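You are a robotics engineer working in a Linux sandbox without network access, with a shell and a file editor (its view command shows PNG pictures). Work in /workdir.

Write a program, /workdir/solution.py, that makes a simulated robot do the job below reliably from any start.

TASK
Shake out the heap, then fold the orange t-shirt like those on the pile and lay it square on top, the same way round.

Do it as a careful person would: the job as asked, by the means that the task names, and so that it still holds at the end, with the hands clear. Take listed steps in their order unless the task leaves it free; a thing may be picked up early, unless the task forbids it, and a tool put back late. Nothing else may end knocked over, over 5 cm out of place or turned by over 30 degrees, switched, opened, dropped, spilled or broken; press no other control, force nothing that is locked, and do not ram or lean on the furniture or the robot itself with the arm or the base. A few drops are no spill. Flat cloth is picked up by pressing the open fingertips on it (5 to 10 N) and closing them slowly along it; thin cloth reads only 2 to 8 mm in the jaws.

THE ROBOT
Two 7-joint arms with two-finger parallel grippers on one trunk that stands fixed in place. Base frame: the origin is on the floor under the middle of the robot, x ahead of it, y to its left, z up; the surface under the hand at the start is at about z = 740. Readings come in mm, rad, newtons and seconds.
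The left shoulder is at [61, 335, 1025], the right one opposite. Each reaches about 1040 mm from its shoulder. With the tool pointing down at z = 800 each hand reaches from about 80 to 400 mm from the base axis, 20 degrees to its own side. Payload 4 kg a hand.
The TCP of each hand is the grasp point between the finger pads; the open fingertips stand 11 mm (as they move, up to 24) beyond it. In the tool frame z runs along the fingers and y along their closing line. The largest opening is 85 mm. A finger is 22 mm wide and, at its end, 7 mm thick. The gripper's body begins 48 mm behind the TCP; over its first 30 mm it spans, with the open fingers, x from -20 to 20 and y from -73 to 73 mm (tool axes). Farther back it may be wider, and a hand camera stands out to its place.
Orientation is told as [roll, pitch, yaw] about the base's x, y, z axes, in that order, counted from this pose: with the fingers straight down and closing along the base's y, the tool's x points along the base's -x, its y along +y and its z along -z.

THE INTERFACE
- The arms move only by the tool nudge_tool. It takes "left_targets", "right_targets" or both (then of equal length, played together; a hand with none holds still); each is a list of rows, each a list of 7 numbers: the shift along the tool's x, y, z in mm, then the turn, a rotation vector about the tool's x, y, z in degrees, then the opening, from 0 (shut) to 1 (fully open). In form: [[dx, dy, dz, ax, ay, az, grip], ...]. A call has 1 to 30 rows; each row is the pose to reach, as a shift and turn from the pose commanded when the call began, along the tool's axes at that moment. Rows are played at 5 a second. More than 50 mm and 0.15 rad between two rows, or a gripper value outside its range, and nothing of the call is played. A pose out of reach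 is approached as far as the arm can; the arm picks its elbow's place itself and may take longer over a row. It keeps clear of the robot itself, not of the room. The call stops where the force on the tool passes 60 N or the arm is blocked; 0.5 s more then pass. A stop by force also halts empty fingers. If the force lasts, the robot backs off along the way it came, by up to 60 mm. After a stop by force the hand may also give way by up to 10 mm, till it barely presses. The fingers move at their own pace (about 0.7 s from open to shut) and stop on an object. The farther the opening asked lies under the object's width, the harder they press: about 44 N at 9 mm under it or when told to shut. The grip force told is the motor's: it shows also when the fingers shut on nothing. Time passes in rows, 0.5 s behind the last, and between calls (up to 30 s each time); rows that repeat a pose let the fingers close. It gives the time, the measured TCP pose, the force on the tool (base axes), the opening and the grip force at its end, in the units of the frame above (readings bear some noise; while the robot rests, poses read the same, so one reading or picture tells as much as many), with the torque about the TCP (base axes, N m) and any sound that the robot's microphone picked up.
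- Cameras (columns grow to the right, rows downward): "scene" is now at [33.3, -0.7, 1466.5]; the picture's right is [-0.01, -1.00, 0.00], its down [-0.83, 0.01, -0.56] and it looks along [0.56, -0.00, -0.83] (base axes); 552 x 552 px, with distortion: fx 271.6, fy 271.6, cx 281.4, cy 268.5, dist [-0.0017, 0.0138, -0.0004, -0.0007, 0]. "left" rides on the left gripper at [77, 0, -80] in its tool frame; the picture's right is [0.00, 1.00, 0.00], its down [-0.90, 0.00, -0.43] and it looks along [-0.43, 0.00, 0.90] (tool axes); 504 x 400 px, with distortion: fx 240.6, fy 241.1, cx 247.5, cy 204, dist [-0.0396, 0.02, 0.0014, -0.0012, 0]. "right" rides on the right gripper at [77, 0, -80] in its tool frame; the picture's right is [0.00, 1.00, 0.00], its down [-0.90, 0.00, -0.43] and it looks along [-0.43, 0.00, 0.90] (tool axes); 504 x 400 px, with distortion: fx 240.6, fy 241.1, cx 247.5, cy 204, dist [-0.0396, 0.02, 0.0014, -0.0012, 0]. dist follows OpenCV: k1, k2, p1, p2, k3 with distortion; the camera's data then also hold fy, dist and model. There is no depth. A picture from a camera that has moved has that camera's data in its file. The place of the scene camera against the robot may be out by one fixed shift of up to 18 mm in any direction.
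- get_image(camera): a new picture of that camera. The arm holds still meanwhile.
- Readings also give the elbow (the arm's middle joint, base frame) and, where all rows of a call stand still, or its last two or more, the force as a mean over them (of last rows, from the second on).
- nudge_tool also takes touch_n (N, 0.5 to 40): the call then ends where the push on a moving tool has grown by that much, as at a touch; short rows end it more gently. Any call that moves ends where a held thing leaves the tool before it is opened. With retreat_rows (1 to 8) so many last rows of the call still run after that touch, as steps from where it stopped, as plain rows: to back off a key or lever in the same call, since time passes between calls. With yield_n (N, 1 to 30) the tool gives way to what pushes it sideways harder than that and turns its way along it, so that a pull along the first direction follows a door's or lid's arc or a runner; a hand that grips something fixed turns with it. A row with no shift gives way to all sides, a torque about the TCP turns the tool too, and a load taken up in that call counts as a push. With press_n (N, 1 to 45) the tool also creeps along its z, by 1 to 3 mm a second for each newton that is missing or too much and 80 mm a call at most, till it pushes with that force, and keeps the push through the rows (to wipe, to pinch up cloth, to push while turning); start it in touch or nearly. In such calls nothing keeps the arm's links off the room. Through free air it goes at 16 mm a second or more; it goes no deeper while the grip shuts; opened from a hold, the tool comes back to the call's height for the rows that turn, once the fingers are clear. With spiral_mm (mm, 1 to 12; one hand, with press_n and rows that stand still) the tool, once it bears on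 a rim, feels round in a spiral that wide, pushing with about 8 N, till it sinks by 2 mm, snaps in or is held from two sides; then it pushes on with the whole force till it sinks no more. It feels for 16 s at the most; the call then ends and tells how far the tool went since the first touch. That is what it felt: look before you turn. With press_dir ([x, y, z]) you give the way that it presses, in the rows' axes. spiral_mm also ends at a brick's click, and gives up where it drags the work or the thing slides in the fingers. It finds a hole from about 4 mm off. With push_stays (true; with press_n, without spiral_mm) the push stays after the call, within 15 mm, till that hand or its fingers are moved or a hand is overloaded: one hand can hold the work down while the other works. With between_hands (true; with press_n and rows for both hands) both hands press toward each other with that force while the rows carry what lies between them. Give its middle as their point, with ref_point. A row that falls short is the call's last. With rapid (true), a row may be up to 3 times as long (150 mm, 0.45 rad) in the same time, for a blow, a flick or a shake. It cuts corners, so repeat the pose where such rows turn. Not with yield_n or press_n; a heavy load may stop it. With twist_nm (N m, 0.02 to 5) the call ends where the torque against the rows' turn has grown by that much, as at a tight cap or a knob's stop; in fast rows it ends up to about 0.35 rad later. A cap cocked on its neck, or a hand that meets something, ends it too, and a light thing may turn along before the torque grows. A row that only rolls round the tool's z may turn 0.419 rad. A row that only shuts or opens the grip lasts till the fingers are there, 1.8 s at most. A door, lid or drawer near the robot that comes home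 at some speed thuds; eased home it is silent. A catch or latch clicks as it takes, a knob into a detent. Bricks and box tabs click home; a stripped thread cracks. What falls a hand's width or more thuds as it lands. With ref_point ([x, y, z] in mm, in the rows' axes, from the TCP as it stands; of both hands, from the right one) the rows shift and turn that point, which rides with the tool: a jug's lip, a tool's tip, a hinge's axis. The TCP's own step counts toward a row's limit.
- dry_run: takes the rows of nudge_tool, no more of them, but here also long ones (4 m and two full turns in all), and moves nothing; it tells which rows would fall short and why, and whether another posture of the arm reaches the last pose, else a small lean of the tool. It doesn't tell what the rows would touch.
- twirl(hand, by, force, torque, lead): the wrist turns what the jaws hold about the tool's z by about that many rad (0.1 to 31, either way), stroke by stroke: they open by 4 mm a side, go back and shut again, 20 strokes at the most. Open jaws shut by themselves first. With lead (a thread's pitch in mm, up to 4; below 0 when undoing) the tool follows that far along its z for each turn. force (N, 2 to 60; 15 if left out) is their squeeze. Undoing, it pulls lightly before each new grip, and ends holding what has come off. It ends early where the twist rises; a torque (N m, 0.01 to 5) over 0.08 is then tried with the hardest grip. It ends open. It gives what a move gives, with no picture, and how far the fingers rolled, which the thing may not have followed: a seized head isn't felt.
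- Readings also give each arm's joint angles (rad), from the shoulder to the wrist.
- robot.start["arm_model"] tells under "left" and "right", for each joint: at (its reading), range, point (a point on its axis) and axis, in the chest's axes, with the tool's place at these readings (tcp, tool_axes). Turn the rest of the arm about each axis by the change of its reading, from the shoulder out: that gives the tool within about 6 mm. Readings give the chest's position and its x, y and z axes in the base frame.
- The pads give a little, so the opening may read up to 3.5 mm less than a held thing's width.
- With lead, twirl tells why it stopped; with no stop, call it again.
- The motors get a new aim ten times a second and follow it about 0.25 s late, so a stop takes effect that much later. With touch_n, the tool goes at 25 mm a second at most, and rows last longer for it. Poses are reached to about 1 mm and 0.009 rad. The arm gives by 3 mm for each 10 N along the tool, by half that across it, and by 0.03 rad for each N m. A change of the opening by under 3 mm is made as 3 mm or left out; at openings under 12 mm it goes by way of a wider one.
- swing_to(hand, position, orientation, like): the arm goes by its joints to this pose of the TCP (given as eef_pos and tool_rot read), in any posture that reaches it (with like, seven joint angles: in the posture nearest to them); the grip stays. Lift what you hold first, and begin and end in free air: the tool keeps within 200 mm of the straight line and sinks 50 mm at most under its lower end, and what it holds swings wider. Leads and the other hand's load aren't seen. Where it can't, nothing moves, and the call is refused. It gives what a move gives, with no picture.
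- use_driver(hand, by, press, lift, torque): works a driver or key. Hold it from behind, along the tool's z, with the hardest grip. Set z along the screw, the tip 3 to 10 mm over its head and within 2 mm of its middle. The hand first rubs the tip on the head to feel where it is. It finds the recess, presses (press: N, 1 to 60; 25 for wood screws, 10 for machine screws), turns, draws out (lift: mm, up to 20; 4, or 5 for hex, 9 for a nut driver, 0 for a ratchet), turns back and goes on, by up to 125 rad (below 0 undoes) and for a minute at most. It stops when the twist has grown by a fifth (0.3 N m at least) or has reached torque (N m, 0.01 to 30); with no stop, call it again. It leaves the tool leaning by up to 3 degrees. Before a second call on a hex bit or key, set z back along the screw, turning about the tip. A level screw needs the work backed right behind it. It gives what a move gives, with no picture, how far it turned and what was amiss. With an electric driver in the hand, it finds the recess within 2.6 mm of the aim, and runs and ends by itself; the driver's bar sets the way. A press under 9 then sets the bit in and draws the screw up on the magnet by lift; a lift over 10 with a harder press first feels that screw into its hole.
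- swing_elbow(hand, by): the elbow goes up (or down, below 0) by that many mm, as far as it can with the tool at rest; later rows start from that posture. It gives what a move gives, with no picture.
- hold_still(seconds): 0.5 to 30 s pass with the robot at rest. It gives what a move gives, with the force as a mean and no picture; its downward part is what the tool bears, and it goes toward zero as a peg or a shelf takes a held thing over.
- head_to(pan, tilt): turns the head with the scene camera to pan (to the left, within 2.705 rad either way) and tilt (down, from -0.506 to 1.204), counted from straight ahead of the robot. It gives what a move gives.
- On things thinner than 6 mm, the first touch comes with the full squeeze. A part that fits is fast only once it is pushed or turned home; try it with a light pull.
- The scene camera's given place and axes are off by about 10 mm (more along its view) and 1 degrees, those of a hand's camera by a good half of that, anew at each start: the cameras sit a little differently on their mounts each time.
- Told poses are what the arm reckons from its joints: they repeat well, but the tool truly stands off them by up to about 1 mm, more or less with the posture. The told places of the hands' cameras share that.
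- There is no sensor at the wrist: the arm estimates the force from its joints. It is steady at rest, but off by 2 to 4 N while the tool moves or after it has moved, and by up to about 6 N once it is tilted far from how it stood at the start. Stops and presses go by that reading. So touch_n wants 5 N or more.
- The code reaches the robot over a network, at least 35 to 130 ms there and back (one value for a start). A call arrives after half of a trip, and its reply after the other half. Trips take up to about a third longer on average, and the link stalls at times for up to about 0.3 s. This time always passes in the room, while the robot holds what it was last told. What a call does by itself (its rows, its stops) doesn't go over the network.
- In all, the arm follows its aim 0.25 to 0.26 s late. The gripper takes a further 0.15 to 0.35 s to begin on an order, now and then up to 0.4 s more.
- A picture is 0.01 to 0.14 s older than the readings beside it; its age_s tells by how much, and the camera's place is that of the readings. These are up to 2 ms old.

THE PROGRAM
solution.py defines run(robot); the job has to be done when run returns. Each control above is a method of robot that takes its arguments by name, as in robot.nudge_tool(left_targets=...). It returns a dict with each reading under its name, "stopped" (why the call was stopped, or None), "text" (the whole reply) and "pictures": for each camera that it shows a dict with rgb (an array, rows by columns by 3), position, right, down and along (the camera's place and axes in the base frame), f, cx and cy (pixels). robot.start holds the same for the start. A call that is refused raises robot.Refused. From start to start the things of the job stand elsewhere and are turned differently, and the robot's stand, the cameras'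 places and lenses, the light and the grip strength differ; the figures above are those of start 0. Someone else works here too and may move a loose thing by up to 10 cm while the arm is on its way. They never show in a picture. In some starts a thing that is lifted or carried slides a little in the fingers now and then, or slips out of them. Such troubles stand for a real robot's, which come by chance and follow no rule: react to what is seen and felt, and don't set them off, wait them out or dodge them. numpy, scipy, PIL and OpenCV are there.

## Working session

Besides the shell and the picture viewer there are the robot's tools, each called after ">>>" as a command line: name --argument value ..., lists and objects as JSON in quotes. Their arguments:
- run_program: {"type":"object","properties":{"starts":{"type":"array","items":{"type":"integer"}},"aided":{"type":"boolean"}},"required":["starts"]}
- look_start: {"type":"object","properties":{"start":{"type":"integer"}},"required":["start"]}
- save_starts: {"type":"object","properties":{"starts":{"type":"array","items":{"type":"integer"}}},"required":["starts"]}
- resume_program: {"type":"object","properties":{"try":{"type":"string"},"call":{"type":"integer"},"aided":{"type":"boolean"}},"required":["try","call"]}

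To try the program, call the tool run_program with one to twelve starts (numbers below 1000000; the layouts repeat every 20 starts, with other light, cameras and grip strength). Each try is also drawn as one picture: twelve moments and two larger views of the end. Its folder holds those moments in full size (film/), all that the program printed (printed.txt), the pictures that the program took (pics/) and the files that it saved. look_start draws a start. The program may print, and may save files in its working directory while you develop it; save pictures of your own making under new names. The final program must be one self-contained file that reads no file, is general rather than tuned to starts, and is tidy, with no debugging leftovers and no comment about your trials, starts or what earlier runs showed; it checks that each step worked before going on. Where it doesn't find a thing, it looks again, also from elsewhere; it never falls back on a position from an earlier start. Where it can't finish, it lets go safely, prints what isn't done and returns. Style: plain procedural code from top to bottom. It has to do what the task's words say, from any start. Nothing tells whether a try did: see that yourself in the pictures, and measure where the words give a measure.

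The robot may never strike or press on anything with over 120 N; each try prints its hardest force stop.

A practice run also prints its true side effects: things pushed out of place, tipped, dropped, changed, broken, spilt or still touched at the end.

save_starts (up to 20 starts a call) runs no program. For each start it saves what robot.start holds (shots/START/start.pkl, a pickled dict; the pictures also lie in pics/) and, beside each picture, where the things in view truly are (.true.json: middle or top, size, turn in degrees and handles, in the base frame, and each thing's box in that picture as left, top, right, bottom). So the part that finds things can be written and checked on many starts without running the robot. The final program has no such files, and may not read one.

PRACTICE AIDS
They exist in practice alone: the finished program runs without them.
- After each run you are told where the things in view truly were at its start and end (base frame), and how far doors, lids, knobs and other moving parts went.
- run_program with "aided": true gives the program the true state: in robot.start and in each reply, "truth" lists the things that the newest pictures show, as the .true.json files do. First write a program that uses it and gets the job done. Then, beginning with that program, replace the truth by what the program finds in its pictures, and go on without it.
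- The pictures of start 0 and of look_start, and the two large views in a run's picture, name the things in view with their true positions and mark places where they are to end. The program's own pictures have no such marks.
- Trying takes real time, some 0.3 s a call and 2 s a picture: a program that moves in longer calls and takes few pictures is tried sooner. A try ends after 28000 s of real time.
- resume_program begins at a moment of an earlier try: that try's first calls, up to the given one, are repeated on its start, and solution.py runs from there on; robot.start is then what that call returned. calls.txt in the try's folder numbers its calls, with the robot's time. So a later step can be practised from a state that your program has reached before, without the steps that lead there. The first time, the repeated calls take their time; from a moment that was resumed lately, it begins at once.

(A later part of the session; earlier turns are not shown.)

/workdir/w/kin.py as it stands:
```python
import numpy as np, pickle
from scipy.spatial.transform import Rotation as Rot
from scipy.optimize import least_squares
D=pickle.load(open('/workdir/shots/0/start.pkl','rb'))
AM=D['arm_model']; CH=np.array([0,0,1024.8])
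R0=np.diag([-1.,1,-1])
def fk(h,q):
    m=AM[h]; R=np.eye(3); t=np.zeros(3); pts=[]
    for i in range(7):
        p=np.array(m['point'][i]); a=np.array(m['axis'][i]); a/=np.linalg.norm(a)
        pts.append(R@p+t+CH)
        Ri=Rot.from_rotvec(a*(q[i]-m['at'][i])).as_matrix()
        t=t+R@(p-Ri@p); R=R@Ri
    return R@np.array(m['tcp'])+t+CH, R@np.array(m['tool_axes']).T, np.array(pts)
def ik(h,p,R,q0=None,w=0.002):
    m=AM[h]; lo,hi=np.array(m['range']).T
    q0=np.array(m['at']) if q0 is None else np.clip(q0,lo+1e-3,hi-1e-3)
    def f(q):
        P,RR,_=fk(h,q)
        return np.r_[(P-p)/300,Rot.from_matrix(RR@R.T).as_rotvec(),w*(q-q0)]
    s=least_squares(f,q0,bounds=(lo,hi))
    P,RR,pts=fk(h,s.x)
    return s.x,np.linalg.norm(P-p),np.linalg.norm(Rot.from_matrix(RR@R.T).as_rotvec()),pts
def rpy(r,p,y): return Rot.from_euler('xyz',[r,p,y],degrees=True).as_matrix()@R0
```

View /workdir/runs/003_start0/film.png

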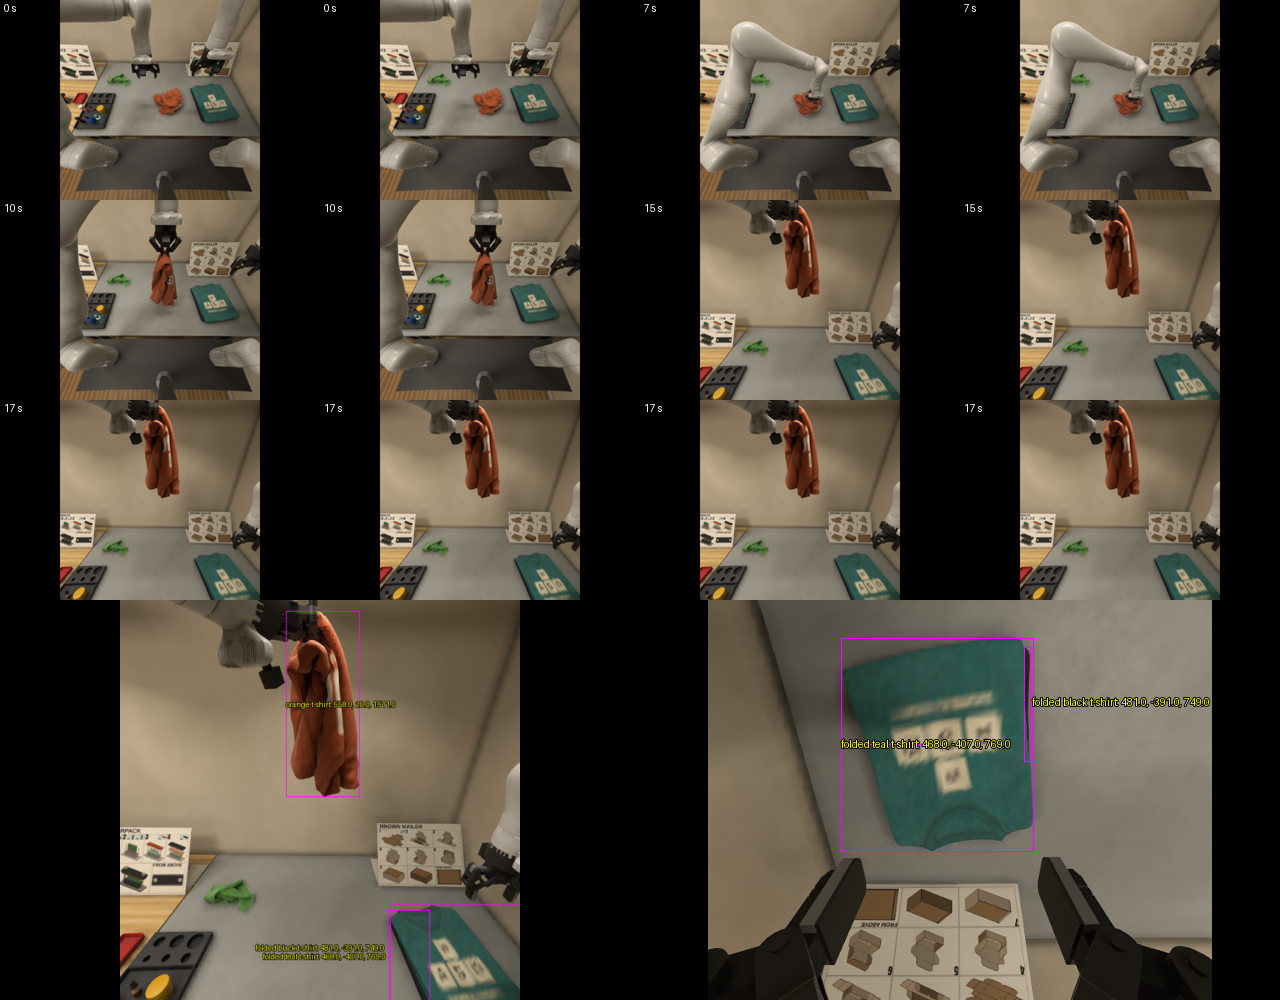

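```bash
cd /workdir; ls -R runs/003_start0; cat runs/003_start0/calls.txt; head -50 runs/003_start0/printed.txt
```

```text
runs/003_start0:
calls.txt
film
film.png
pics
printed.txt
solution.py

runs/003_start0/film:
00_0s.png
01_0s.png
02_7s.png
03_7s.png
04_10s.png
05_10s.png
06_15s.png
07_15s.png
08_17s.png
09_17s.png
10_17s.png
11_17s.png

runs/003_start0/pics:
000_left.json
000_left.png
000_right.json
000_right.png
000_scene.json
000_scene.png
006_scene.json
006_scene.png
009_scene.json
009_scene.png
011_scene.json
011_scene.png
1 2.3 s nudge_tool
2 4.3 s nudge_tool
3 7.5 s nudge_tool
4 9.8 s nudge_tool
5 9.9 s get_image
6 13.1 s nudge_tool
7 14.6 s head_to
8 14.7 s get_image
9 17.3 s hold_still
10 17.4 s get_image
[{'name': 'orange t-shirt', 'centre': [453.0, -55.0, 784.0], 'corners': [[345.0, 17.0, 750.0], [390.0, -130.0, 802.0], [543.0, -125.0, 743.0], [519.0, 90.0, 747.0]], 'top_z': 884.0, 'own_corners': [[547.0, -47.0, 743.0], [443.0, -73.0, 742.0], [534.0, 71.0, 752.0], [522.0, -114.0, 741.0]], 'lies_open': 0.12, 'neck': [344.0, -23.0, 744.0]}, {'name': 'folded teal t-shirt', 'centre': [468.0, -407.0, 769.0], 'size': [286.0, 372.0, 20.0], 'yaw': -81.0, 'tilt': 0, 'foot_top_z': [760.0, 779.0]}, {'name': 'folded black t-shirt', 'centre': [481.0, -391.0, 749.0], 'size': [286.0, 372.0, 20.0], 'yaw': -84.0, 'tilt': 0, 'foot_top_z': [736.0, 762.0]}]
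[2.3] nudge stop=None | l [430.1, -69.0, 950.6] F[0.1, 1.6, -1.1] o85.1 g0.1 | r [419.5, -399.9, 1099.9] F[0.7, 1.6, -0.7] o85.1 g0.1
time_s: 2.3
left_eef_pos: [430.1, -69.0, 950.6]
left_tool_rot: [0.0, 0.0, 0.002]
left_contact_force: [0.1, 1.6, -1.1]
left_moment: [-0.11, -0.04, -0.07]
left_opening: 85.1
left_grasp_force: 0.1
left_joint angles: [0.555, 0.686, -0.501, 1.267, 0.325, 1.267, 2.084]
left_elbow: [287.9, 196.0, 1352.1]
right_eef_pos: [419.5, -399.9, 1099.9]
right_tool_rot: [0.002, -0.002, 0.0]
right_contact_force: [0.7, 1.6, -0.7]
right_moment: [-0.34, 0.03, 0.11]
right_opening: 85.1
right_grasp_force: 0.1
right_joint angles: [-1.101, 0.318, -1.223, 1.524, 0.295, 1.508, 3.018]
right_elbow: [108.0, -446.0, 1426.0]
left joints allow a turn about the tool's z of: [1.396, -5.934]
right joints allow a turn about the tool's z of: [6.283, -0.698]
chest position: [-0.0, -0.2, 1024.6]
chest axes: [[1.0, 0.0, 0.0], [0.0, 1.0, 0.0], [0.0, 0.0, 1.0]]
head pan, tilt: [-0.009, 0.981]
dict_keys(['stopped', 'text', 'time_s', 'left_eef_pos', 'left_tool_rot', 'left_contact_force', 'left_moment', 'left_opening', 'left_grasp_force', 'left_joint angles', 'left_elbow', 'right_eef_pos', 'right_tool_rot', 'right_contact_force', 'right_moment', 'right_opening', 'right_grasp_force', 'right_joint angles', 'right_elbow', "left joints allow a turn about the tool's z of", "right joints allow a turn about the tool's z of", 'chest position', 'chest axes', 'head pan, tilt', 'truth', 'pictures']) dict_keys([])
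[4.3] nudge stop=None | l [430.1, -70.8, 819.8] F[0.4, 0.8, 2.9] o85.1 g0.0 | r [419.5, -399.9, 1099.9] F[0.8, 1.6, -0.7] o85.1 g0.1
[7.5] grip stop=None | l [430.0, -70.8, 819.9] F[0.3, 0.9, 2.3] o7.3 g38.2 | r [419.5, -399.9, 1099.9] F[0.9, 1.6, -0.8] o85.1 g0.1
[9.8] nudge stop=None | l [430.2, 2.4, 1199.5] F[0.5, 2.3, 0.1] o7.3 g38.5 | r [419.5, -399.9, 1099.9] F[0.8, 1.5, -1.0] o85.1 g0.1
   truth {'name': 'orange t-shirt', 'centre': [437.0, 3.0, 1017.0], 'corners': [[361.0, -66.0, 868.0], [520.0, -56.0, 841.0], [549.0, 33.0, 934.0], [376.0, 86.0, 919.0]], 'top_z': 1217.0, 'own_corners': [[485.0, 22.0, 885.0], [448.0, -6.0, 948.0], [402.0, 66.0, 903.0], [520.0, -38.0, 812.0]], 'lies_open': 0.09, 'neck': [382.0, -68.0, 867.0]}
[13.1] nudge stop=None | l [501.6, 51.3, 1649.7] F[1.3, 1.2, -0.8] o7.3 g37.1 | r [419.5, -399.9, 1099.9] F[0.9, 0.9, -0.8] o85.1 g0.0
[14.6] head stop=None | l [501.5, 51.1, 1649.4] F[1.1, 0.6, -1.1] o7.3 g36.9 | r [419.5, -399.9, 1099.9] F[1.0, 0.9, -0.8] o85.1 g0.0
time_s: 14.6
left_eef_pos: [501.5, 51.1, 1649.4]
left_tool_rot: [-0.719, -1.567, 0.199]
left_contact_force: [1.1, 0.6, -1.1]
left_moment: [0.08, 0.15, -0.09]
left_opening: 7.3
left_grasp_force: 36.9
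left_joint angles: [0.225, -0.052, -0.34, 0.906, 0.068, 0.719, 3.07]
left_elbow: [38.0, 341.1, 1445.0]
right_eef_pos: [419.5, -399.9, 1099.9]
right_tool_rot: [0.004, -0.002, 0.0]
right_contact_force: [1.0, 0.9, -0.8]
right_moment: [-0.26, 0.12, 0.23]
right_opening: 85.1
right_grasp_force: 0.0
right_joint angles: [-1.101, 0.316, -1.223, 1.524, 0.295, 1.508, 3.018]
right_elbow: [107.9, -446.0, 1426.1]
chest position: [-0.0, -0.2, 1024.6]
chest axes: [[1.0, 0.0, 0.0], [0.0, 1.0, 0.0], [0.0, 0.0, 1.0]]
```

>>> run_program --starts '[0,1,4]' --aided true

```text
start 0: the program ran to its end; ended at 46 s after 25 calls; force stops 0; side effects: games tee is still touched; picture: runs/004_start0/film.png
truly, at the start (base frame, mm): orange t-shirt middle [453.0, -55.0, 784.0], its own corners (two of the hem, then the upper outer ends) [[547.0, -47.0, 743.0], [443.0, -73.0, 742.0], [534.0, 71.0, 752.0], [522.0, -114.0, 741.0]], the middle of its top edge [344.0, -23.0, 744.0], 12% lying open; folded teal t-shirt middle [468.0, -407.0, 769.0], turned -81.0 degrees; folded black t-shirt middle [481.0, -391.0, 749.0], turned -84.0 degrees
truly, at the end (base frame, mm): orange t-shirt middle [521.0, 276.0, 1279.0], its own corners (two of the hem, then the upper outer ends) [[591.0, 184.0, 1146.0], [556.0, 284.0, 1353.0], [539.0, 288.0, 1422.0], [552.0, 262.0, 968.0]], the middle of its top edge [524.0, 349.0, 1113.0], 9% lying open
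, [595.0, 4.0, 741.0], [557.0, 10.0, 741.0], [534.0, -101.0, 741.0]] neck [446.0, -73.0, 743.0] open 0.13
#17 shot left
   truth [[572.0, -108.0, 773.0], [595.0, 4.0, 741.0], [557.0, 10.0, 741.0], [534.0, -101.0, 741.0]] neck [446.0, -73.0, 743.0] open 0.13
held 3 lowest 1
#18 [37.5|311] nudge  | l [524 102 816  37 -53 125] F[0.3, 2.7, 1.5] o85.1 g0 | r [ 431  -62 1720   52   74  235] F[6.0, 4.6, -1.1] o0.0 g34
#19 shot left
   truth [[572.0, -108.0, 773.0], [595.0, 4.0, 741.0], [557.0, 10.0, 741.0], [534.0, -101.0, 741.0]] neck [446.0, -73.0, 743.0] open 0.13
#20 [38.8|329] nudge  | l [595  -2 762  37 -54 125] F[-2.3, 4.8, 13.0] o85.6 g1 | r [ 431  -62 1720   52   74  234] F[6.0, 3.8, -0.2] o0.0 g34
    resync left [-4.2  0.1  4.5 -0.4 -0.4  0.2] [2.688, -1.518, 2.162, 2.011, 0.271, -0.572, 1.203] ['hardest press of base, trunk or arm so far: 124 N', 'stops so far: 2']
#21 [41.6|373] nudge  | l [594  -5 767  37 -54 125] F[-4.4, 0.5, 17.9] o11.2 g43 | r [ 430  -62 1720   52   74  235] F[6.0, 4.4, -0.7] o0.0 g34
#22 shot left
   truth [[580.0, -151.0, 766.0], [636.0, -41.0, 741.0], [613.0, -20.0, 740.0], [539.0, -130.0, 741.0]] neck [444.0, -92.0, 744.0] open 0.14
#23 [44.4|435] nudge  | l [ 516  294 1447   40  -56  125] F[1.9, 1.7, -1.1] o10.8 g41 | r [ 520 -302 1450   41   57  235] F[5.6, 5.0, -0.5] o0.0 g34
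    resync left [-4.  -6.5 -2.6  0.1  0.9 -0.2] [1.679, -0.609, 1.187, 1.086, -0.115, 1.253, 0.707] ['hardest press of base, trunk or arm so far: 124 N', 'stops so far: 2']
#24 [45.4|460] nudge  | l [ 516  304 1448   40  -57  125] F[0.5, 1.9, 0.1] o10.8 g41 | r [ 519 -305 1449   40   57  235] F[5.7, 4.1, -1.9] o0.0 g34
    resync left [   0.3 -189.3    0.2    0.3   -0.4    0.3] [1.679, -0.623, 1.19, 1.073, -0.113, 1.269, 0.712] ['right hand out of reach, approached as far as the arm can: row 1 (row 1: joint 1, 6 at its end (1 is at the shoulder); short by 6.0 mm and 0.0 rad)', 'hardest press of base, trunk or arm so far: 124 N', 'stops so far: 2']
    resync right [ -0.6 194.6  -0.8   0.3   0.   -0.3] [-3.075, -0.302, -1.936, 1.012, -1.696, 2.044, 1.25] ['right hand out of reach, approached as far as the arm can: row 1 (row 1: joint 1, 6 at its end (1 is at the shoulder); short by 6.0 mm and 0.0 rad)', 'hardest press of base, trunk or arm so far: 124 N', 'stops so far: 2']
#25 shot scene
   truth [[590.0, 184.0, 1146.0], [556.0, 284.0, 1353.0], [539.0, 288.0, 1422.0], [552.0, 259.0, 967.0]] neck [524.0, 350.0, 1113.0] open 0.09
real 463.4207832813263

start 1: the program ran to its end; ended at 46 s after 25 calls; force stops 0; side effects: games tee is still touched; picture: runs/004_start1/film.png
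truly, at the start (base frame, mm): orange t-shirt middle [454.0, -54.0, 784.0], its own corners (two of the hem, then the upper outer ends) [[547.0, -47.0, 743.0], [443.0, -73.0, 742.0], [534.0, 71.0, 752.0], [522.0, -114.0, 741.0]], the middle of its top edge [344.0, -23.0, 744.0], 12% lying open; folded teal t-shirt middle [409.0, -481.0, 769.0], turned -98.0 degrees; folded black t-shirt middle [425.0, -481.0, 749.0], turned -101.0 degrees; screen spray middle [290.0, 456.0, 795.0], turned -90.0 degrees
truly, at the end (base frame, mm): orange t-shirt middle [487.0, -297.0, 1120.0], its own corners (two of the hem, then the upper outer ends) [[541.0, -232.0, 944.0], [439.0, -217.0, 743.0], [539.0, -347.0, 878.0], [539.0, -284.0, 1423.0]], the middle of its top edge [560.0, -232.0, 1235.0], 9% lying open
  125] F[3.6, -1.3, 0.9] o85.1 g0 | r [ 430  -60 1720   52   74  235] F[-1.3, 2.5, -3.2] o3.7 g5
    resync left [39.6 79.4 45.6  3.1 -4.6  0. ] [2.224, 0.272, 3.061, 2.532, -1.182, 1.538, 2.293] ['left hand out of reach, approached as far as the arm can: row 2 (row 2: joint 3, 4 at its end (1 is at the shoulder); short by 12.0 mm and 0.0 rad)', 'hardest press of base, trunk or arm so far: 53 N', 'stops so far: 1']
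#19 shot left
   truth [[442.0, 10.0, 1218.0], [364.0, -8.0, 1006.0], [495.0, -56.0, 1150.0], [453.0, -35.0, 1705.0]] neck [494.0, 26.0, 1518.0] open 0.09
#20 [41.5|567] nudge  | l [ 336  167 1126   40  -57  125] F[2.6, -0.3, 2.0] o85.1 g0 | r [ 430  -60 1720   52   74  235] F[-1.4, 2.4, -3.2] o3.7 g6
    resync left [-32.6 179.8 103.3   2.9  -4.2  -0.2] [2.224, 0.283, 3.051, 2.532, -1.185, 1.531, 2.286] ['left hand out of reach, approached as far as the arm can: row 1 (row 1: joint 3, 4 at its end (1 is at the shoulder); short by 41.0 mm and 0.017 rad)', 'hardest press of base, trunk or arm so far: 53 N', 'stops so far: 1']
#21 [43.1|576] nudge  | l [ 336  167 1126   40  -57  125] F[2.7, -0.2, 2.1] o0.0 g26 | r [ 430  -60 1720   52   74  235] F[-1.4, 2.4, -3.3] o3.7 g6
#22 shot left
   truth [[442.0, 10.0, 1218.0], [364.0, -8.0, 1006.0], [495.0, -56.0, 1150.0], [453.0, -35.0, 1705.0]] neck [494.0, 26.0, 1518.0] open 0.09
#23 [45.4|596] nudge  | l [ 521  300 1450   40  -57  125] F[2.9, -2.0, 0.6] o0.0 g26 | r [ 520 -299 1450   40   57  235] F[-1.0, 1.3, -2.5] o3.7 g6
#24 [46.3|603] nudge  | l [ 521  310 1450   40  -57  125] F[2.7, -1.7, 1.3] o0.0 g26 | r [ 520 -304 1450   40   57  235] F[-0.5, 1.8, -1.2] o3.7 g5
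    resync left [   1.1 -189.7   -0.2    0.    -0.2    0.1] [1.943, -0.201, 2.445, 1.033, -1.093, 1.656, 1.196] ['right hand out of reach, approached as far as the arm can: row 1 (row 1: joint 1, 6 at its end (1 is at the shoulder); short by 5.0 mm and 0.0 rad)', 'hardest press of base, trunk or arm so far: 53 N', 'stops so far: 1']
    resync right [  0.2 195.6  -0.5   0.1  -0.2  -0. ] [-3.077, -0.3, -1.943, 1.005, -1.689, 2.042, 1.251] ['right hand out of reach, approached as far as the arm can: row 1 (row 1: joint 1, 6 at its end (1 is at the shoulder); short by 5.0 mm and 0.0 rad)', 'hardest press of base, trunk or arm so far: 53 N', 'stops so far: 1']
#25 shot scene
   truth [[540.0, -230.0, 944.0], [437.0, -215.0, 743.0], [539.0, -346.0, 878.0], [539.0, -284.0, 1423.0]] neck [560.0, -232.0, 1235.0] open 0.09
real 605.2575521469116

start 4: the program ran to its end; ended at 46 s after 25 calls; force stops 0; side effects: games tee is still touched; picture: runs/004_start4/film.png
truly, at the start (base frame, mm): orange t-shirt middle [437.0, -9.0, 784.0], its own corners (two of the hem, then the upper outer ends) [[343.0, -17.0, 743.0], [447.0, 9.0, 742.0], [356.0, -135.0, 752.0], [368.0, 50.0, 741.0]], the middle of its top edge [546.0, -41.0, 744.0], 12% lying open; screen spray middle [290.0, 456.0, 795.0], turned -90.0 degrees; putty pot middle [375.0, 483.0, 769.0], turned -90.0 degrees; folded teal t-shirt middle [485.0, -545.0, 769.0], turned -87.0 degrees; folded black t-shirt middle [501.0, -538.0, 749.0], turned -90.0 degrees
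truly, at the end (base frame, mm): orange t-shirt middle [540.0, -59.0, 1259.0], its own corners (two of the hem, then the upper outer ends) [[497.0, 19.0, 1125.0], [533.0, 289.0, 1439.0], [566.0, 80.0, 953.0], [524.0, -298.0, 1427.0]], the middle of its top edge [558.0, -220.0, 1141.0], 15% lying open
3  -61  125] F[0.9, 0.4, -1.5] o85.3 g0 | r [ 473   44 1140   46   66  235] F[0.4, -2.2, -1.9] o2.4 g13
#14 [31.4|357] nudge  | l [ 399  300 1200   46  -66  125] F[0.9, 0.8, -0.1] o85.3 g0 | r [ 430  -60 1400   46   65  235] F[0.0, -2.2, -4.9] o2.4 g12
#15 [34.9|390] nudge  | l [ 400  299 1200   46  -66  125] F[1.4, 1.5, 0.3] o85.3 g0 | r [ 430  -60 1720   52   73  235] F[0.4, -1.8, -3.4] o2.4 g12
#16 shot scene
   truth [[370.0, -92.0, 1265.0], [444.0, -160.0, 1027.0], [444.0, -89.0, 1080.0], [439.0, -47.0, 1701.0]] neck [442.0, 20.0, 1407.0] open 0.09
#17 shot left
   truth [[370.0, -91.0, 1265.0], [444.0, -159.0, 1027.0], [444.0, -89.0, 1081.0], [439.0, -47.0, 1701.0]] neck [442.0, 21.0, 1408.0] open 0.09
held 3 lowest 1
#18 [37.4|421] nudge  | l [ 377  -62 1102   37  -53  125] F[1.3, 2.8, -1.2] o85.3 g0 | r [ 430  -60 1720   52   73  235] F[0.0, -2.4, -4.1] o2.4 g13
#19 shot left
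   truth [[370.0, -93.0, 1265.0], [444.0, -158.0, 1027.0], [444.0, -89.0, 1081.0], [439.0, -47.0, 1701.0]] neck [442.0, 20.0, 1408.0] open 0.09
#20 [38.8|434] nudge  | l [ 448 -165 1043   37  -53  125] F[0.0, 3.0, -1.4] o85.3 g0 | r [ 430  -60 1720   52   73  235] F[0.3, -1.5, -3.4] o2.4 g12
#21 [41.7|478] nudge  | l [ 448 -165 1043   37  -53  125] F[0.3, 2.7, -2.4] o1.6 g36 | r [ 430  -60 1720   52   73  235] F[0.4, -1.2, -3.5] o2.4 g12
#22 shot left
   truth [[369.0, -90.0, 1265.0], [459.0, -184.0, 1028.0], [458.0, -101.0, 1082.0], [439.0, -47.0, 1701.0]] neck [441.0, 20.0, 1407.0] open 0.1
#23 [45.2|534] nudge  | l [ 520  301 1449   40  -57  125] F[-0.6, 0.6, -2.3] o1.6 g36 | r [ 520 -300 1450   40   57  235] F[0.2, -0.8, -3.1] o2.4 g12
#24 [46.2|543] nudge  | l [ 520  310 1450   40  -57  125] F[0.5, -1.0, -1.6] o1.6 g36 | r [ 520 -305 1450   40   57  235] F[1.1, -1.2, -2.9] o2.4 g12
    resync left [   0.3 -190.1   -0.1   -0.     0.1    0.2] [1.955, -0.194, 2.47, 1.035, -1.101, 1.663, 1.197] ['right hand out of reach, approached as far as the arm can: row 1 (row 1: joint 1, 6 at its end (1 is at the shoulder); short by 5.0 mm and 0.0 rad)']
    resync right [ -0.2 194.9  -0.4   0.1  -0.2  -0.2] [-3.068, -0.311, -1.911, 1.002, -1.712, 2.056, 1.244] ['right hand out of reach, approached as far as the arm can: row 1 (row 1: joint 1, 6 at its end (1 is at the shoulder); short by 5.0 mm and 0.0 rad)']
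#25 shot scene
   truth [[497.0, 19.0, 1124.0], [533.0, 289.0, 1439.0], [570.0, 80.0, 953.0], [524.0, -298.0, 1427.0]] neck [558.0, -220.0, 1141.0] open 0.15
real 544.82541847229
```

```bash
cd /workdir; cat runs/004_start0/printed.txt | cut -c1-400 | head -40; head -40 runs/004_start1/printed.txt | cut -c1-400; cat > w/sheet.py <<'E'
import sys,glob,cv2,numpy as np,os
# usage: sheet.py out cols size files...
out,cols,size=sys.argv[1],int(sys.argv[2]),int(sys.argv[3])
ims=[]
for f in sys.argv[4:]:
    a=cv2.imread(f); s=size/max(a.shape[:2]); a=cv2.resize(a,None,fx=s,fy=s,interpolation=cv2.INTER_AREA if s<1 else cv2.INTER_CUBIC)
    b=np.zeros((size,size,3),np.uint8); b[:a.shape[0],:a.shape[1]]=a[:size,:size]
    parts=f.split('/'); lab=[p for p in parts if 'start' in p][:1]+[parts[-1][:-4]]
    cv2.putText(b,' '.join(lab),(3,12),0,0.42,(0,255,255),1); ims.append(b)
while len(ims)%cols: ims.append(ims[0]*0)
cv2.imwrite(out,np.vstack([np.hstack(ims[i:i+cols]) for i in range(0,len(ims),cols)]))
E
python3 w/sheet.py w/t.png 4 480 $(ls runs/004_start4/pics/*.png | grep -v 000_) $(ls runs/004_start1/pics/*scene.png | grep -v 000_)  runs/004_start0/pics/0{10,11,12,13}_right.png 2>&1; ls runs/004_start0/pics/*.png
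```

```text
variant 2
#1 [3.1|4] nudge  | l [503  -5 960   0   0 145] F[1.1, 0.9, 0.7] o85.1 g0 | r [ 429 -330 1050   46   66  235] F[6.6, 4.0, -1.1] o85.1 g0
#2 [4.5|17] nudge  | l [503  -4 800   0   0 145] F[0.1, 1.3, 3.5] o85.1 g1 | r [ 430 -330 1050   46   66  235] F[5.8, 3.6, -1.5] o85.1 g0
#3 [10.1|81] nudge  | l [503  -5 800   0   0 145] F[1.9, 0.9, 1.9] o4.4 g6 | r [ 430 -330 1050   46   66  235] F[5.9, 3.8, -1.5] o85.1 g0
#4 [11.5|98] head  | l [503  -5 800   0   0 145] F[1.9, 0.8, 1.8] o4.4 g6 | r [ 430 -330 1050   46   66  235] F[5.8, 3.8, -1.6] o85.1 g0
#5 [14.1|140] nudge  | l [ 480    0 1550   43  -61  125] F[2.2, 4.4, 1.2] o4.4 g5 | r [ 430 -330 1050   46   66  235] F[6.0, 2.8, -1.7] o85.1 g0
#6 [20.9|210] nudge  | l [ 480    0 1550   43  -61  125] F[2.9, 2.3, -2.0] o4.4 g6 | r [ 430 -330 1050   46   66  235] F[6.0, 3.1, -1.8] o85.1 g0
#7 shot scene
   truth [[540.0, -83.0, 1278.0], [576.0, -27.0, 1408.0], [545.0, 9.0, 1001.0], [537.0, -90.0, 930.0]] neck [461.0, -72.0, 950.0] open 0.07
#8 [24.3|235] nudge stopped in row 1 (right hand): the arm was blocked (upper arm on something outside); the commanded pose is now the measured one | l [ 480    0 1550   43  -61  125] F[0.7, 5.1, -1.0] o4.4 g6 | r [ 431 -325 1049   44   64  237] F[5.8, 3.6, -0.4] o85.1 g0
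    resync right [ -33.  -129.7   76.2   -1.6   -1.4    1.7] [-1.642, 0.799, -1.119, 2.241, -0.96, 0.841, 2.426] ['the right upper arm leant on something, up to 128 N', 'hardest press of base, trunk or arm so far: 124 N', 'stops so far: 1', 'stopped in row 1 (right hand): the arm was blocked (upper arm on something outside); the commanded pose is now the measured one']
#9 shot right
   truth [[539.0, -83.0, 1278.0], [576.0, -27.0, 1408.0], [545.0, 8.0, 1001.0], [538.0, -91.0, 930.0]] neck [461.0, -72.0, 950.0] open 0.07
#10 [25.4|245] nudge stopped in row 2 (right hand): the arm was blocked; the commanded pose is now the measured one | l [ 480   -1 1550   43  -61  125] F[0.0, 4.4, -1.3] o4.4 g5 | r [ 440 -310 1042   44   64  237] F[4.7, 4.6, -1.5] o85.1 g0
    resync right [-102.  -226.3   93.8   -1.5   -1.5    1.6] [-1.597, 0.824, -1.131, 2.265, -1.012, 0.773, 2.471] ['the right upper arm leant on something, up to 33 N', 'hardest press of base, trunk or arm so far: 124 N', 'stops so far: 2', 'stopped in row 2 (right hand): the arm was blocked; the commanded pose is now the measured one']
#11 [27.0|256] nudge  | l [ 480   -1 1550   43  -61  125] F[0.6, 4.1, -0.9] o4.4 g6 | r [ 439 -311 1043   44   64  237] F[5.6, 5.2, -1.8] o0.0 g34
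#12 shot right
   truth [[540.0, -83.0, 1277.0], [575.0, -28.0, 1407.0], [546.0, 8.0, 1000.0], [537.0, -90.0, 929.0]] neck [462.0, -72.0, 949.0] open 0.07
#13 [28.9|285] nudge  | l [ 479    0 1550   43  -61  125] F[-0.4, 3.4, 1.1] o85.1 g0 | r [ 439 -311 1043   44   64  237] F[5.6, 5.1, -1.8] o0.0 g34
#14 [32.2|299] nudge  | l [ 397  299 1200   46  -65  125] F[1.1, 2.5, 1.8] o85.1 g0 | r [ 430  -61 1401   46   65  235] F[5.6, 4.2, -0.9] o0.0 g34
#15 [35.4|303] nudge  | l [ 398  299 1201   46  -65  125] F[1.6, 1.5, 0.9] o85.1 g0 | r [ 431  -62 1720   52   73  234] F[5.1, 5.1, -1.1] o0.0 g34
#16 shot scene
   truth [[572.0, -108.0, 773.0], [595.0, 4.0, 741.0], [557.0, 10.0, 741.0], [534.0, -101.0, 741.0]] neck [446.0, -73.0, 743.0] open 0.13
#17 shot left
   truth [[572.0, -108.0, 773.0], [595.0, 4.0, 741.0], [557.0, 10.0, 741.0], [534.0, -101.0, 741.0]] neck [446.0, -73.0, 743.0] open 0.13
held 3 lowest 1
#18 [37.5|311] nudge  | l [524 102 816  37 -53 125] F[0.3, 2.7, 1.5] o85.1 g0 | r [ 431  -62 1720   52   74  235] F[6.0, 4.6, -1.1] o0.0 g34
#19 shot left
   truth [[572.0, -108.0, 773.0], [595.0, 4.0, 741.0], [557.0, 10.0, 741.0], [534.0, -101.0, 741.0]] neck [446.0, -73.0, 743.0] open 0.13
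#20 [38.8|329] nudge  | l [595  -2 762  37 -54 125] F[-2.3, 4.8, 13.0] o85.6 g1 | r [ 431  -62 1720   52   74  234] F[6.0, 3.8, -0.2] o0.0 g34
    resync left [-4.2  0.1  4.5 -0.4 -0.4  0.2] [2.688, -1.518, 2.162, 2.011, 0.271, -0.572, 1.203] ['hardest press of base, trunk or arm so far: 124 N', 'stops so far: 2']
#21 [41.6|373] nudge  | l [594  -5 767  37 -54 125] F[-4.4, 0.5, 17.9] o11.2 g43 | r [ 430  -62 1720   52   74  235] F[6.0, 4.4, -0.7] o0.0 g34
#22 shot left
   truth [[580.0, -151.0, 766.0], [636.0, -41.0, 741.0], [613.0, -20.0, 740.0], [539.0, -130.0, 741.0]] neck [444.0, -92.0, 744.0] open 0.14
#23 [44.4|435] nudge  | l [ 516  294 1447   40  -56  125] F[1.9, 1.7, -1.1] o10.8 g41 | r [ 520 -302 1450   41   57  235] F[5.6, 5.0, -0.5] o0.0 g34
    resync left [-4.  -6.5 -2.6  0.1  0.9 -0.2] [1.679, -0.609, 1.187, 1.086, -0.115, 1.253, 0.707] ['hardest press of base, trunk or arm so far: 124 N', 'stops so far: 2']
#24 [45.4|460] nudge  | l [ 516  304 1448   40  -57  125] F[0.5, 1.9, 0.1] o10.8 g41 | r [ 519 -305 1449   40   57  235] F[5.7, 4.1, -1.9] o0.0 g34
    resync left [   0.3 -189.3    0.2    0.3   -0.4    0.3] [1.679, -0.623, 1.19, 1.073, -0.113, 1.269, 0.712] ['right hand out of reach, approached as far as the arm can: row 1 (row 1: joint 1, 6 at its end (1 is at the shoulder); short by 6.0 mm and 0.0 rad)', 'hardest press of base, trunk or arm so far: 124 N', 'stops so far: 2']
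    resync right [ -0.6 194.6  -0.8   0.3   0.   -0.3] [-3.075, -0.302, -1.936, 1.012, -1.696, 2.044, 1.25] ['right hand out of reach, approached as far as the arm can: row 1 (row 1: joint 1, 6 at its end (1 is at the shoulder); short by 6.0 mm and 0.0 rad)', 'hardest press of base, trunk or arm so far: 124 N', 'stops so far: 2']
#25 shot scene
variant 0
#1 [3.4|3] nudge stopped in row 7 (right hand): the arm was blocked (upper arm on something outside); the commanded pose is now the measured one | l [450 -25 977   0   0 121] F[-0.6, 0.7, -0.1] o85.1 g0 | r [ 441 -315 1050   38   54  256] F[0.3, 2.5, -2.6] o85.1 g0
    resync left [ -4.   29.3  17.   -0.2   0.  -24.2] [1.309, 0.771, 1.154, 1.326, -0.695, 1.471, 0.824] ['the right upper arm leant on something, up to 56 N', 'hardest press of base, trunk or arm so far: 53 N', 'stops so far: 1', 'stopped in row 7 (right hand): the arm was blocked (upper arm on something outside); the commanded pose is now the measured one']
    resync right [ 10.7  15.3   0.3  -8.3 -11.8  21.2] [-1.7, 0.806, -1.452, 2.183, -0.562, 0.616, 2.19] ['the right upper arm leant on something, up to 56 N', 'hardest press of base, trunk or arm so far: 53 N', 'stops so far: 1', 'stopped in row 7 (right hand): the arm was blocked (upper arm on something outside); the commanded pose is now the measured one']
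#2 [4.8|17] nudge  | l [455 -53 800   0   0 145] F[-0.5, 0.6, 3.4] o85.1 g0 | r [ 441 -315 1050   37   54  256] F[-0.8, -0.1, -2.1] o85.1 g0
#3 [8.0|73] nudge  | l [454 -54 800   0   0 145] F[2.3, 0.6, 1.6] o12.0 g34 | r [ 441 -315 1050   37   54  256] F[-0.8, 0.0, -1.9] o85.1 g0
#4 [9.5|102] head  | l [454 -54 800   0   0 145] F[1.6, 1.0, 1.6] o12.0 g34 | r [ 441 -315 1050   37   54  256] F[-0.9, -0.1, -2.2] o85.1 g0
#5 [12.9|173] nudge  | l [ 479   -1 1549   43  -61  125] F[2.5, -0.9, -1.8] o11.5 g33 | r [ 441 -315 1050   37   54  256] F[-2.5, 1.2, -1.8] o85.1 g0
#6 [20.4|289] nudge  | l [ 479   -1 1550   43  -61  125] F[1.2, -1.5, -0.9] o11.5 g32 | r [ 441 -315 1050   37   54  256] F[-0.8, 1.5, -1.4] o85.1 g0
#7 shot scene
   truth [[588.0, -14.0, 1391.0], [526.0, -59.0, 1476.0], [496.0, 1.0, 1299.0], [559.0, -88.0, 1258.0]] neck [472.0, -27.0, 1289.0] open 0.08
#8 [21.6|307] nudge  | l [ 479   -1 1550   43  -61  125] F[0.7, -3.1, -1.1] o11.5 g32 | r [ 486 -192 1301   46   65  235] F[0.3, 0.6, -0.5] o85.1 g0
#9 shot right
   truth [[589.0, -14.0, 1392.0], [527.0, -59.0, 1476.0], [496.0, 2.0, 1299.0], [561.0, -85.0, 1259.0]] neck [473.0, -24.0, 1289.0] open 0.08
#10 [22.9|327] nudge  | l [ 479    0 1550   43  -61  125] F[4.1, -0.3, -0.9] o11.5 g32 | r [ 564  -82 1277   46   66  235] F[-1.9, -1.1, -1.3] o85.1 g0
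#11 [28.4|410] nudge  | l [ 479    0 1550   43  -61  125] F[2.9, -1.7, -1.1] o11.5 g32 | r [ 563  -82 1276   46   66  235] F[-1.8, 1.9, -2.0] o3.7 g6
#12 shot right
   truth [[591.0, -6.0, 1393.0], [530.0, -56.0, 1477.0], [503.0, 14.0, 1302.0], [585.0, -56.0, 1256.0]] neck [481.0, -7.0, 1290.0] open 0.07
#13 [30.0|449] nudge  | l [ 480    0 1550   43  -61  125] F[0.6, -1.8, 0.1] o85.1 g0 | r [ 563  -81 1275   45   66  235] F[-1.6, 2.1, -1.1] o3.9 g7
#14 [33.2|498] nudge  | l [ 400  299 1200   46  -66  125] F[1.4, -0.7, 1.7] o85.1 g0 | r [ 430  -60 1400   46   66  235] F[0.7, 2.6, -3.4] o3.7 g6
#15 [36.6|529] nudge  | l [ 400  299 1200   46  -65  125] F[2.6, -1.5, 1.9] o85.1 g0 | r [ 430  -59 1720   52   74  235] F[-1.5, 2.2, -1.9] o3.7 g6
#16 shot scene
   truth [[442.0, 8.0, 1218.0], [364.0, -7.0, 1006.0], [494.0, -56.0, 1149.0], [453.0, -35.0, 1705.0]] neck [494.0, 25.0, 1518.0] open 0.09
#17 shot left
   truth [[442.0, 8.0, 1218.0], [364.0, -7.0, 1006.0], [495.0, -56.0, 1149.0], [453.0, -35.0, 1705.0]] neck [495.0, 25.0, 1518.0] open 0.09
held 3 lowest 1
#18 [40.7|560] nudge  | l [ 336  169 1126   40  -58  125] F[3.6, -1.3, 0.9] o85.1 g0 | r [ 430  -60 1720   52   74  235] F[-1.3, 2.5, -3.2] o3.7 g5
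    resync left [39.6 79.4 45.6  3.1 -4.6  0. ] [2.224, 0.272, 3.061, 2.532, -1.182, 1.538, 2.293] ['left hand out of reach, approached as far as the arm can: row 2 (row 2: joint 3, 4 at its end (1 is at the shoulder); short by 12.0 mm and 0.0 rad)', 'hardest press of base, trunk or arm so far: 53 N', 'stops so far: 1']
#19 shot left
   truth [[442.0, 10.0, 1218.0], [364.0, -8.0, 1006.0], [495.0, -56.0, 1150.0], [453.0, -35.0, 1705.0]] neck [494.0, 26.0, 1518.0] open 0.09
#20 [41.5|567] nudge  | l [ 336  167 1126   40  -57  125] F[2.6, -0.3, 2.0] o85.1 g0 | r [ 430  -60 1720   52   74  235] F[-1.4, 2.4, -3.2] o3.7 g6
    resync left [-32.6 179.8 103.3   2.9  -4.2  -0.2] [2.224, 0.283, 3.051, 2.532, -1.185, 1.531, 2.286] ['left hand out of reach, approached as far as the arm can: row 1 (row 1: joint 3, 4 at its end (1 is at the shoulder); short by 41.0 mm and 0.017 rad)', 'hardest press of base, trunk or arm so far: 53 N', 'stops so far: 1']
#21 [43.1|576] nudge  | l [ 336  167 1126   40  -57  125] F[2.7, -0.2, 2.1] o0.0 g26 | r [ 430  -60 1720   52   74  235] F[-1.4, 2.4, -3.3] o3.7 g6
#22 shot left
   truth [[442.0, 10.0, 1218.0], [364.0, -8.0, 1006.0], [495.0, -56.0, 1150.0], [453.0, -35.0, 1705.0]] neck [494.0, 26.0, 1518.0] open 0.09
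#23 [45.4|596] nudge  | l [ 521  300 1450   40  -57  125] F[2.9, -2.0, 0.6] o0.0 g26 | r [ 520 -299 1450   40   57  235] F[-1.0, 1.3, -2.5] o3.7 g6
#24 [46.3|603] nudge  | l [ 521  310 1450   40  -57  125] F[2.7, -1.7, 1.3] o0.0 g26 | r [ 520 -304 1450   40   57  235] F[-0.5, 1.8, -1.2] o3.7 g5
    resync left [   1.1 -189.7   -0.2    0.    -0.2    0.1] [1.943, -0.201, 2.445, 1.033, -1.093, 1.656, 1.196] ['right hand out of reach, approached as far as the arm can: row 1 (row 1: joint 1, 6 at its end (1 is at the shoulder); short by 5.0 mm and 0.0 rad)', 'hardest press of base, trunk or arm so far: 53 N', 'stops so far: 1']
    resync right [  0.2 195.6  -0.5   0.1  -0.2  -0. ] [-3.077, -0.3, -1.943, 1.005, -1.689, 2.042, 1.251] ['right hand out of reach, approached as far as the arm can: row 1 (row 1: joint 1, 6 at its end (1 is at the shoulder); short by 5.0 mm and 0.0 rad)', 'hardest press of base, trunk or arm so far: 53 N', 'stops so far: 1']
#25 shot scene
[ WARN:0@0.227] global loadsave.cpp:275 findDecoder imread_('runs/004_start0/pics/010_right.png'): can't open/read file: check file path/integrity
Traceback (most recent call last):
  File "/workdir/w/sheet.py", line 6, in <module>
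    a=cv2.imread(f); s=size/max(a.shape[:2]); a=cv2.resize(a,None,fx=s,fy=s,interpolation=cv2.INTER_AREA if s<1 else cv2.INTER_CUBIC)
                                ^^^^^^^
AttributeError: 'NoneType' object has no attribute 'shape'
runs/004_start0/pics/000_left.png
runs/004_start0/pics/000_right.png
runs/004_start0/pics/000_scene.png
runs/004_start0/pics/009_scene.png
runs/004_start0/pics/011_right.png
runs/004_start0/pics/015_right.png
runs/004_start0/pics/020_scene.png
runs/004_start0/pics/021_left.png
runs/004_start0/pics/023_left.png
runs/004_start0/pics/027_left.png
runs/004_start0/pics/030_scene.png
```

```bash
cd /workdir; python3 w/sheet.py w/t.png 4 480 $(ls runs/004_start4/pics/*.png | grep -v 000_) $(ls runs/004_start1/pics/*scene.png | grep -v 000_)  runs/004_start0/pics/009_scene.png; cd w; python3 -c "
from kin import *
np.set_printoptions(precision=0,suppress=True)
for q in ([-1.642, 0.799, -1.119, 2.241, -0.96, 0.841, 2.426],[-1.597, 0.824, -1.131, 2.265, -1.012, 0.773, 2.471],[-1.7, 0.806, -1.452, 2.183, -0.562, 0.616, 2.19]):
    print(fk('right',q)[2][3],fk('right',q)[0])
"
```

```text
[  30. -626. 1322.] [ 431. -325. 1049.]
[  43. -635. 1315.] [ 439. -310. 1043.]
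[  11. -625. 1321.] [ 441. -315. 1050.]
```

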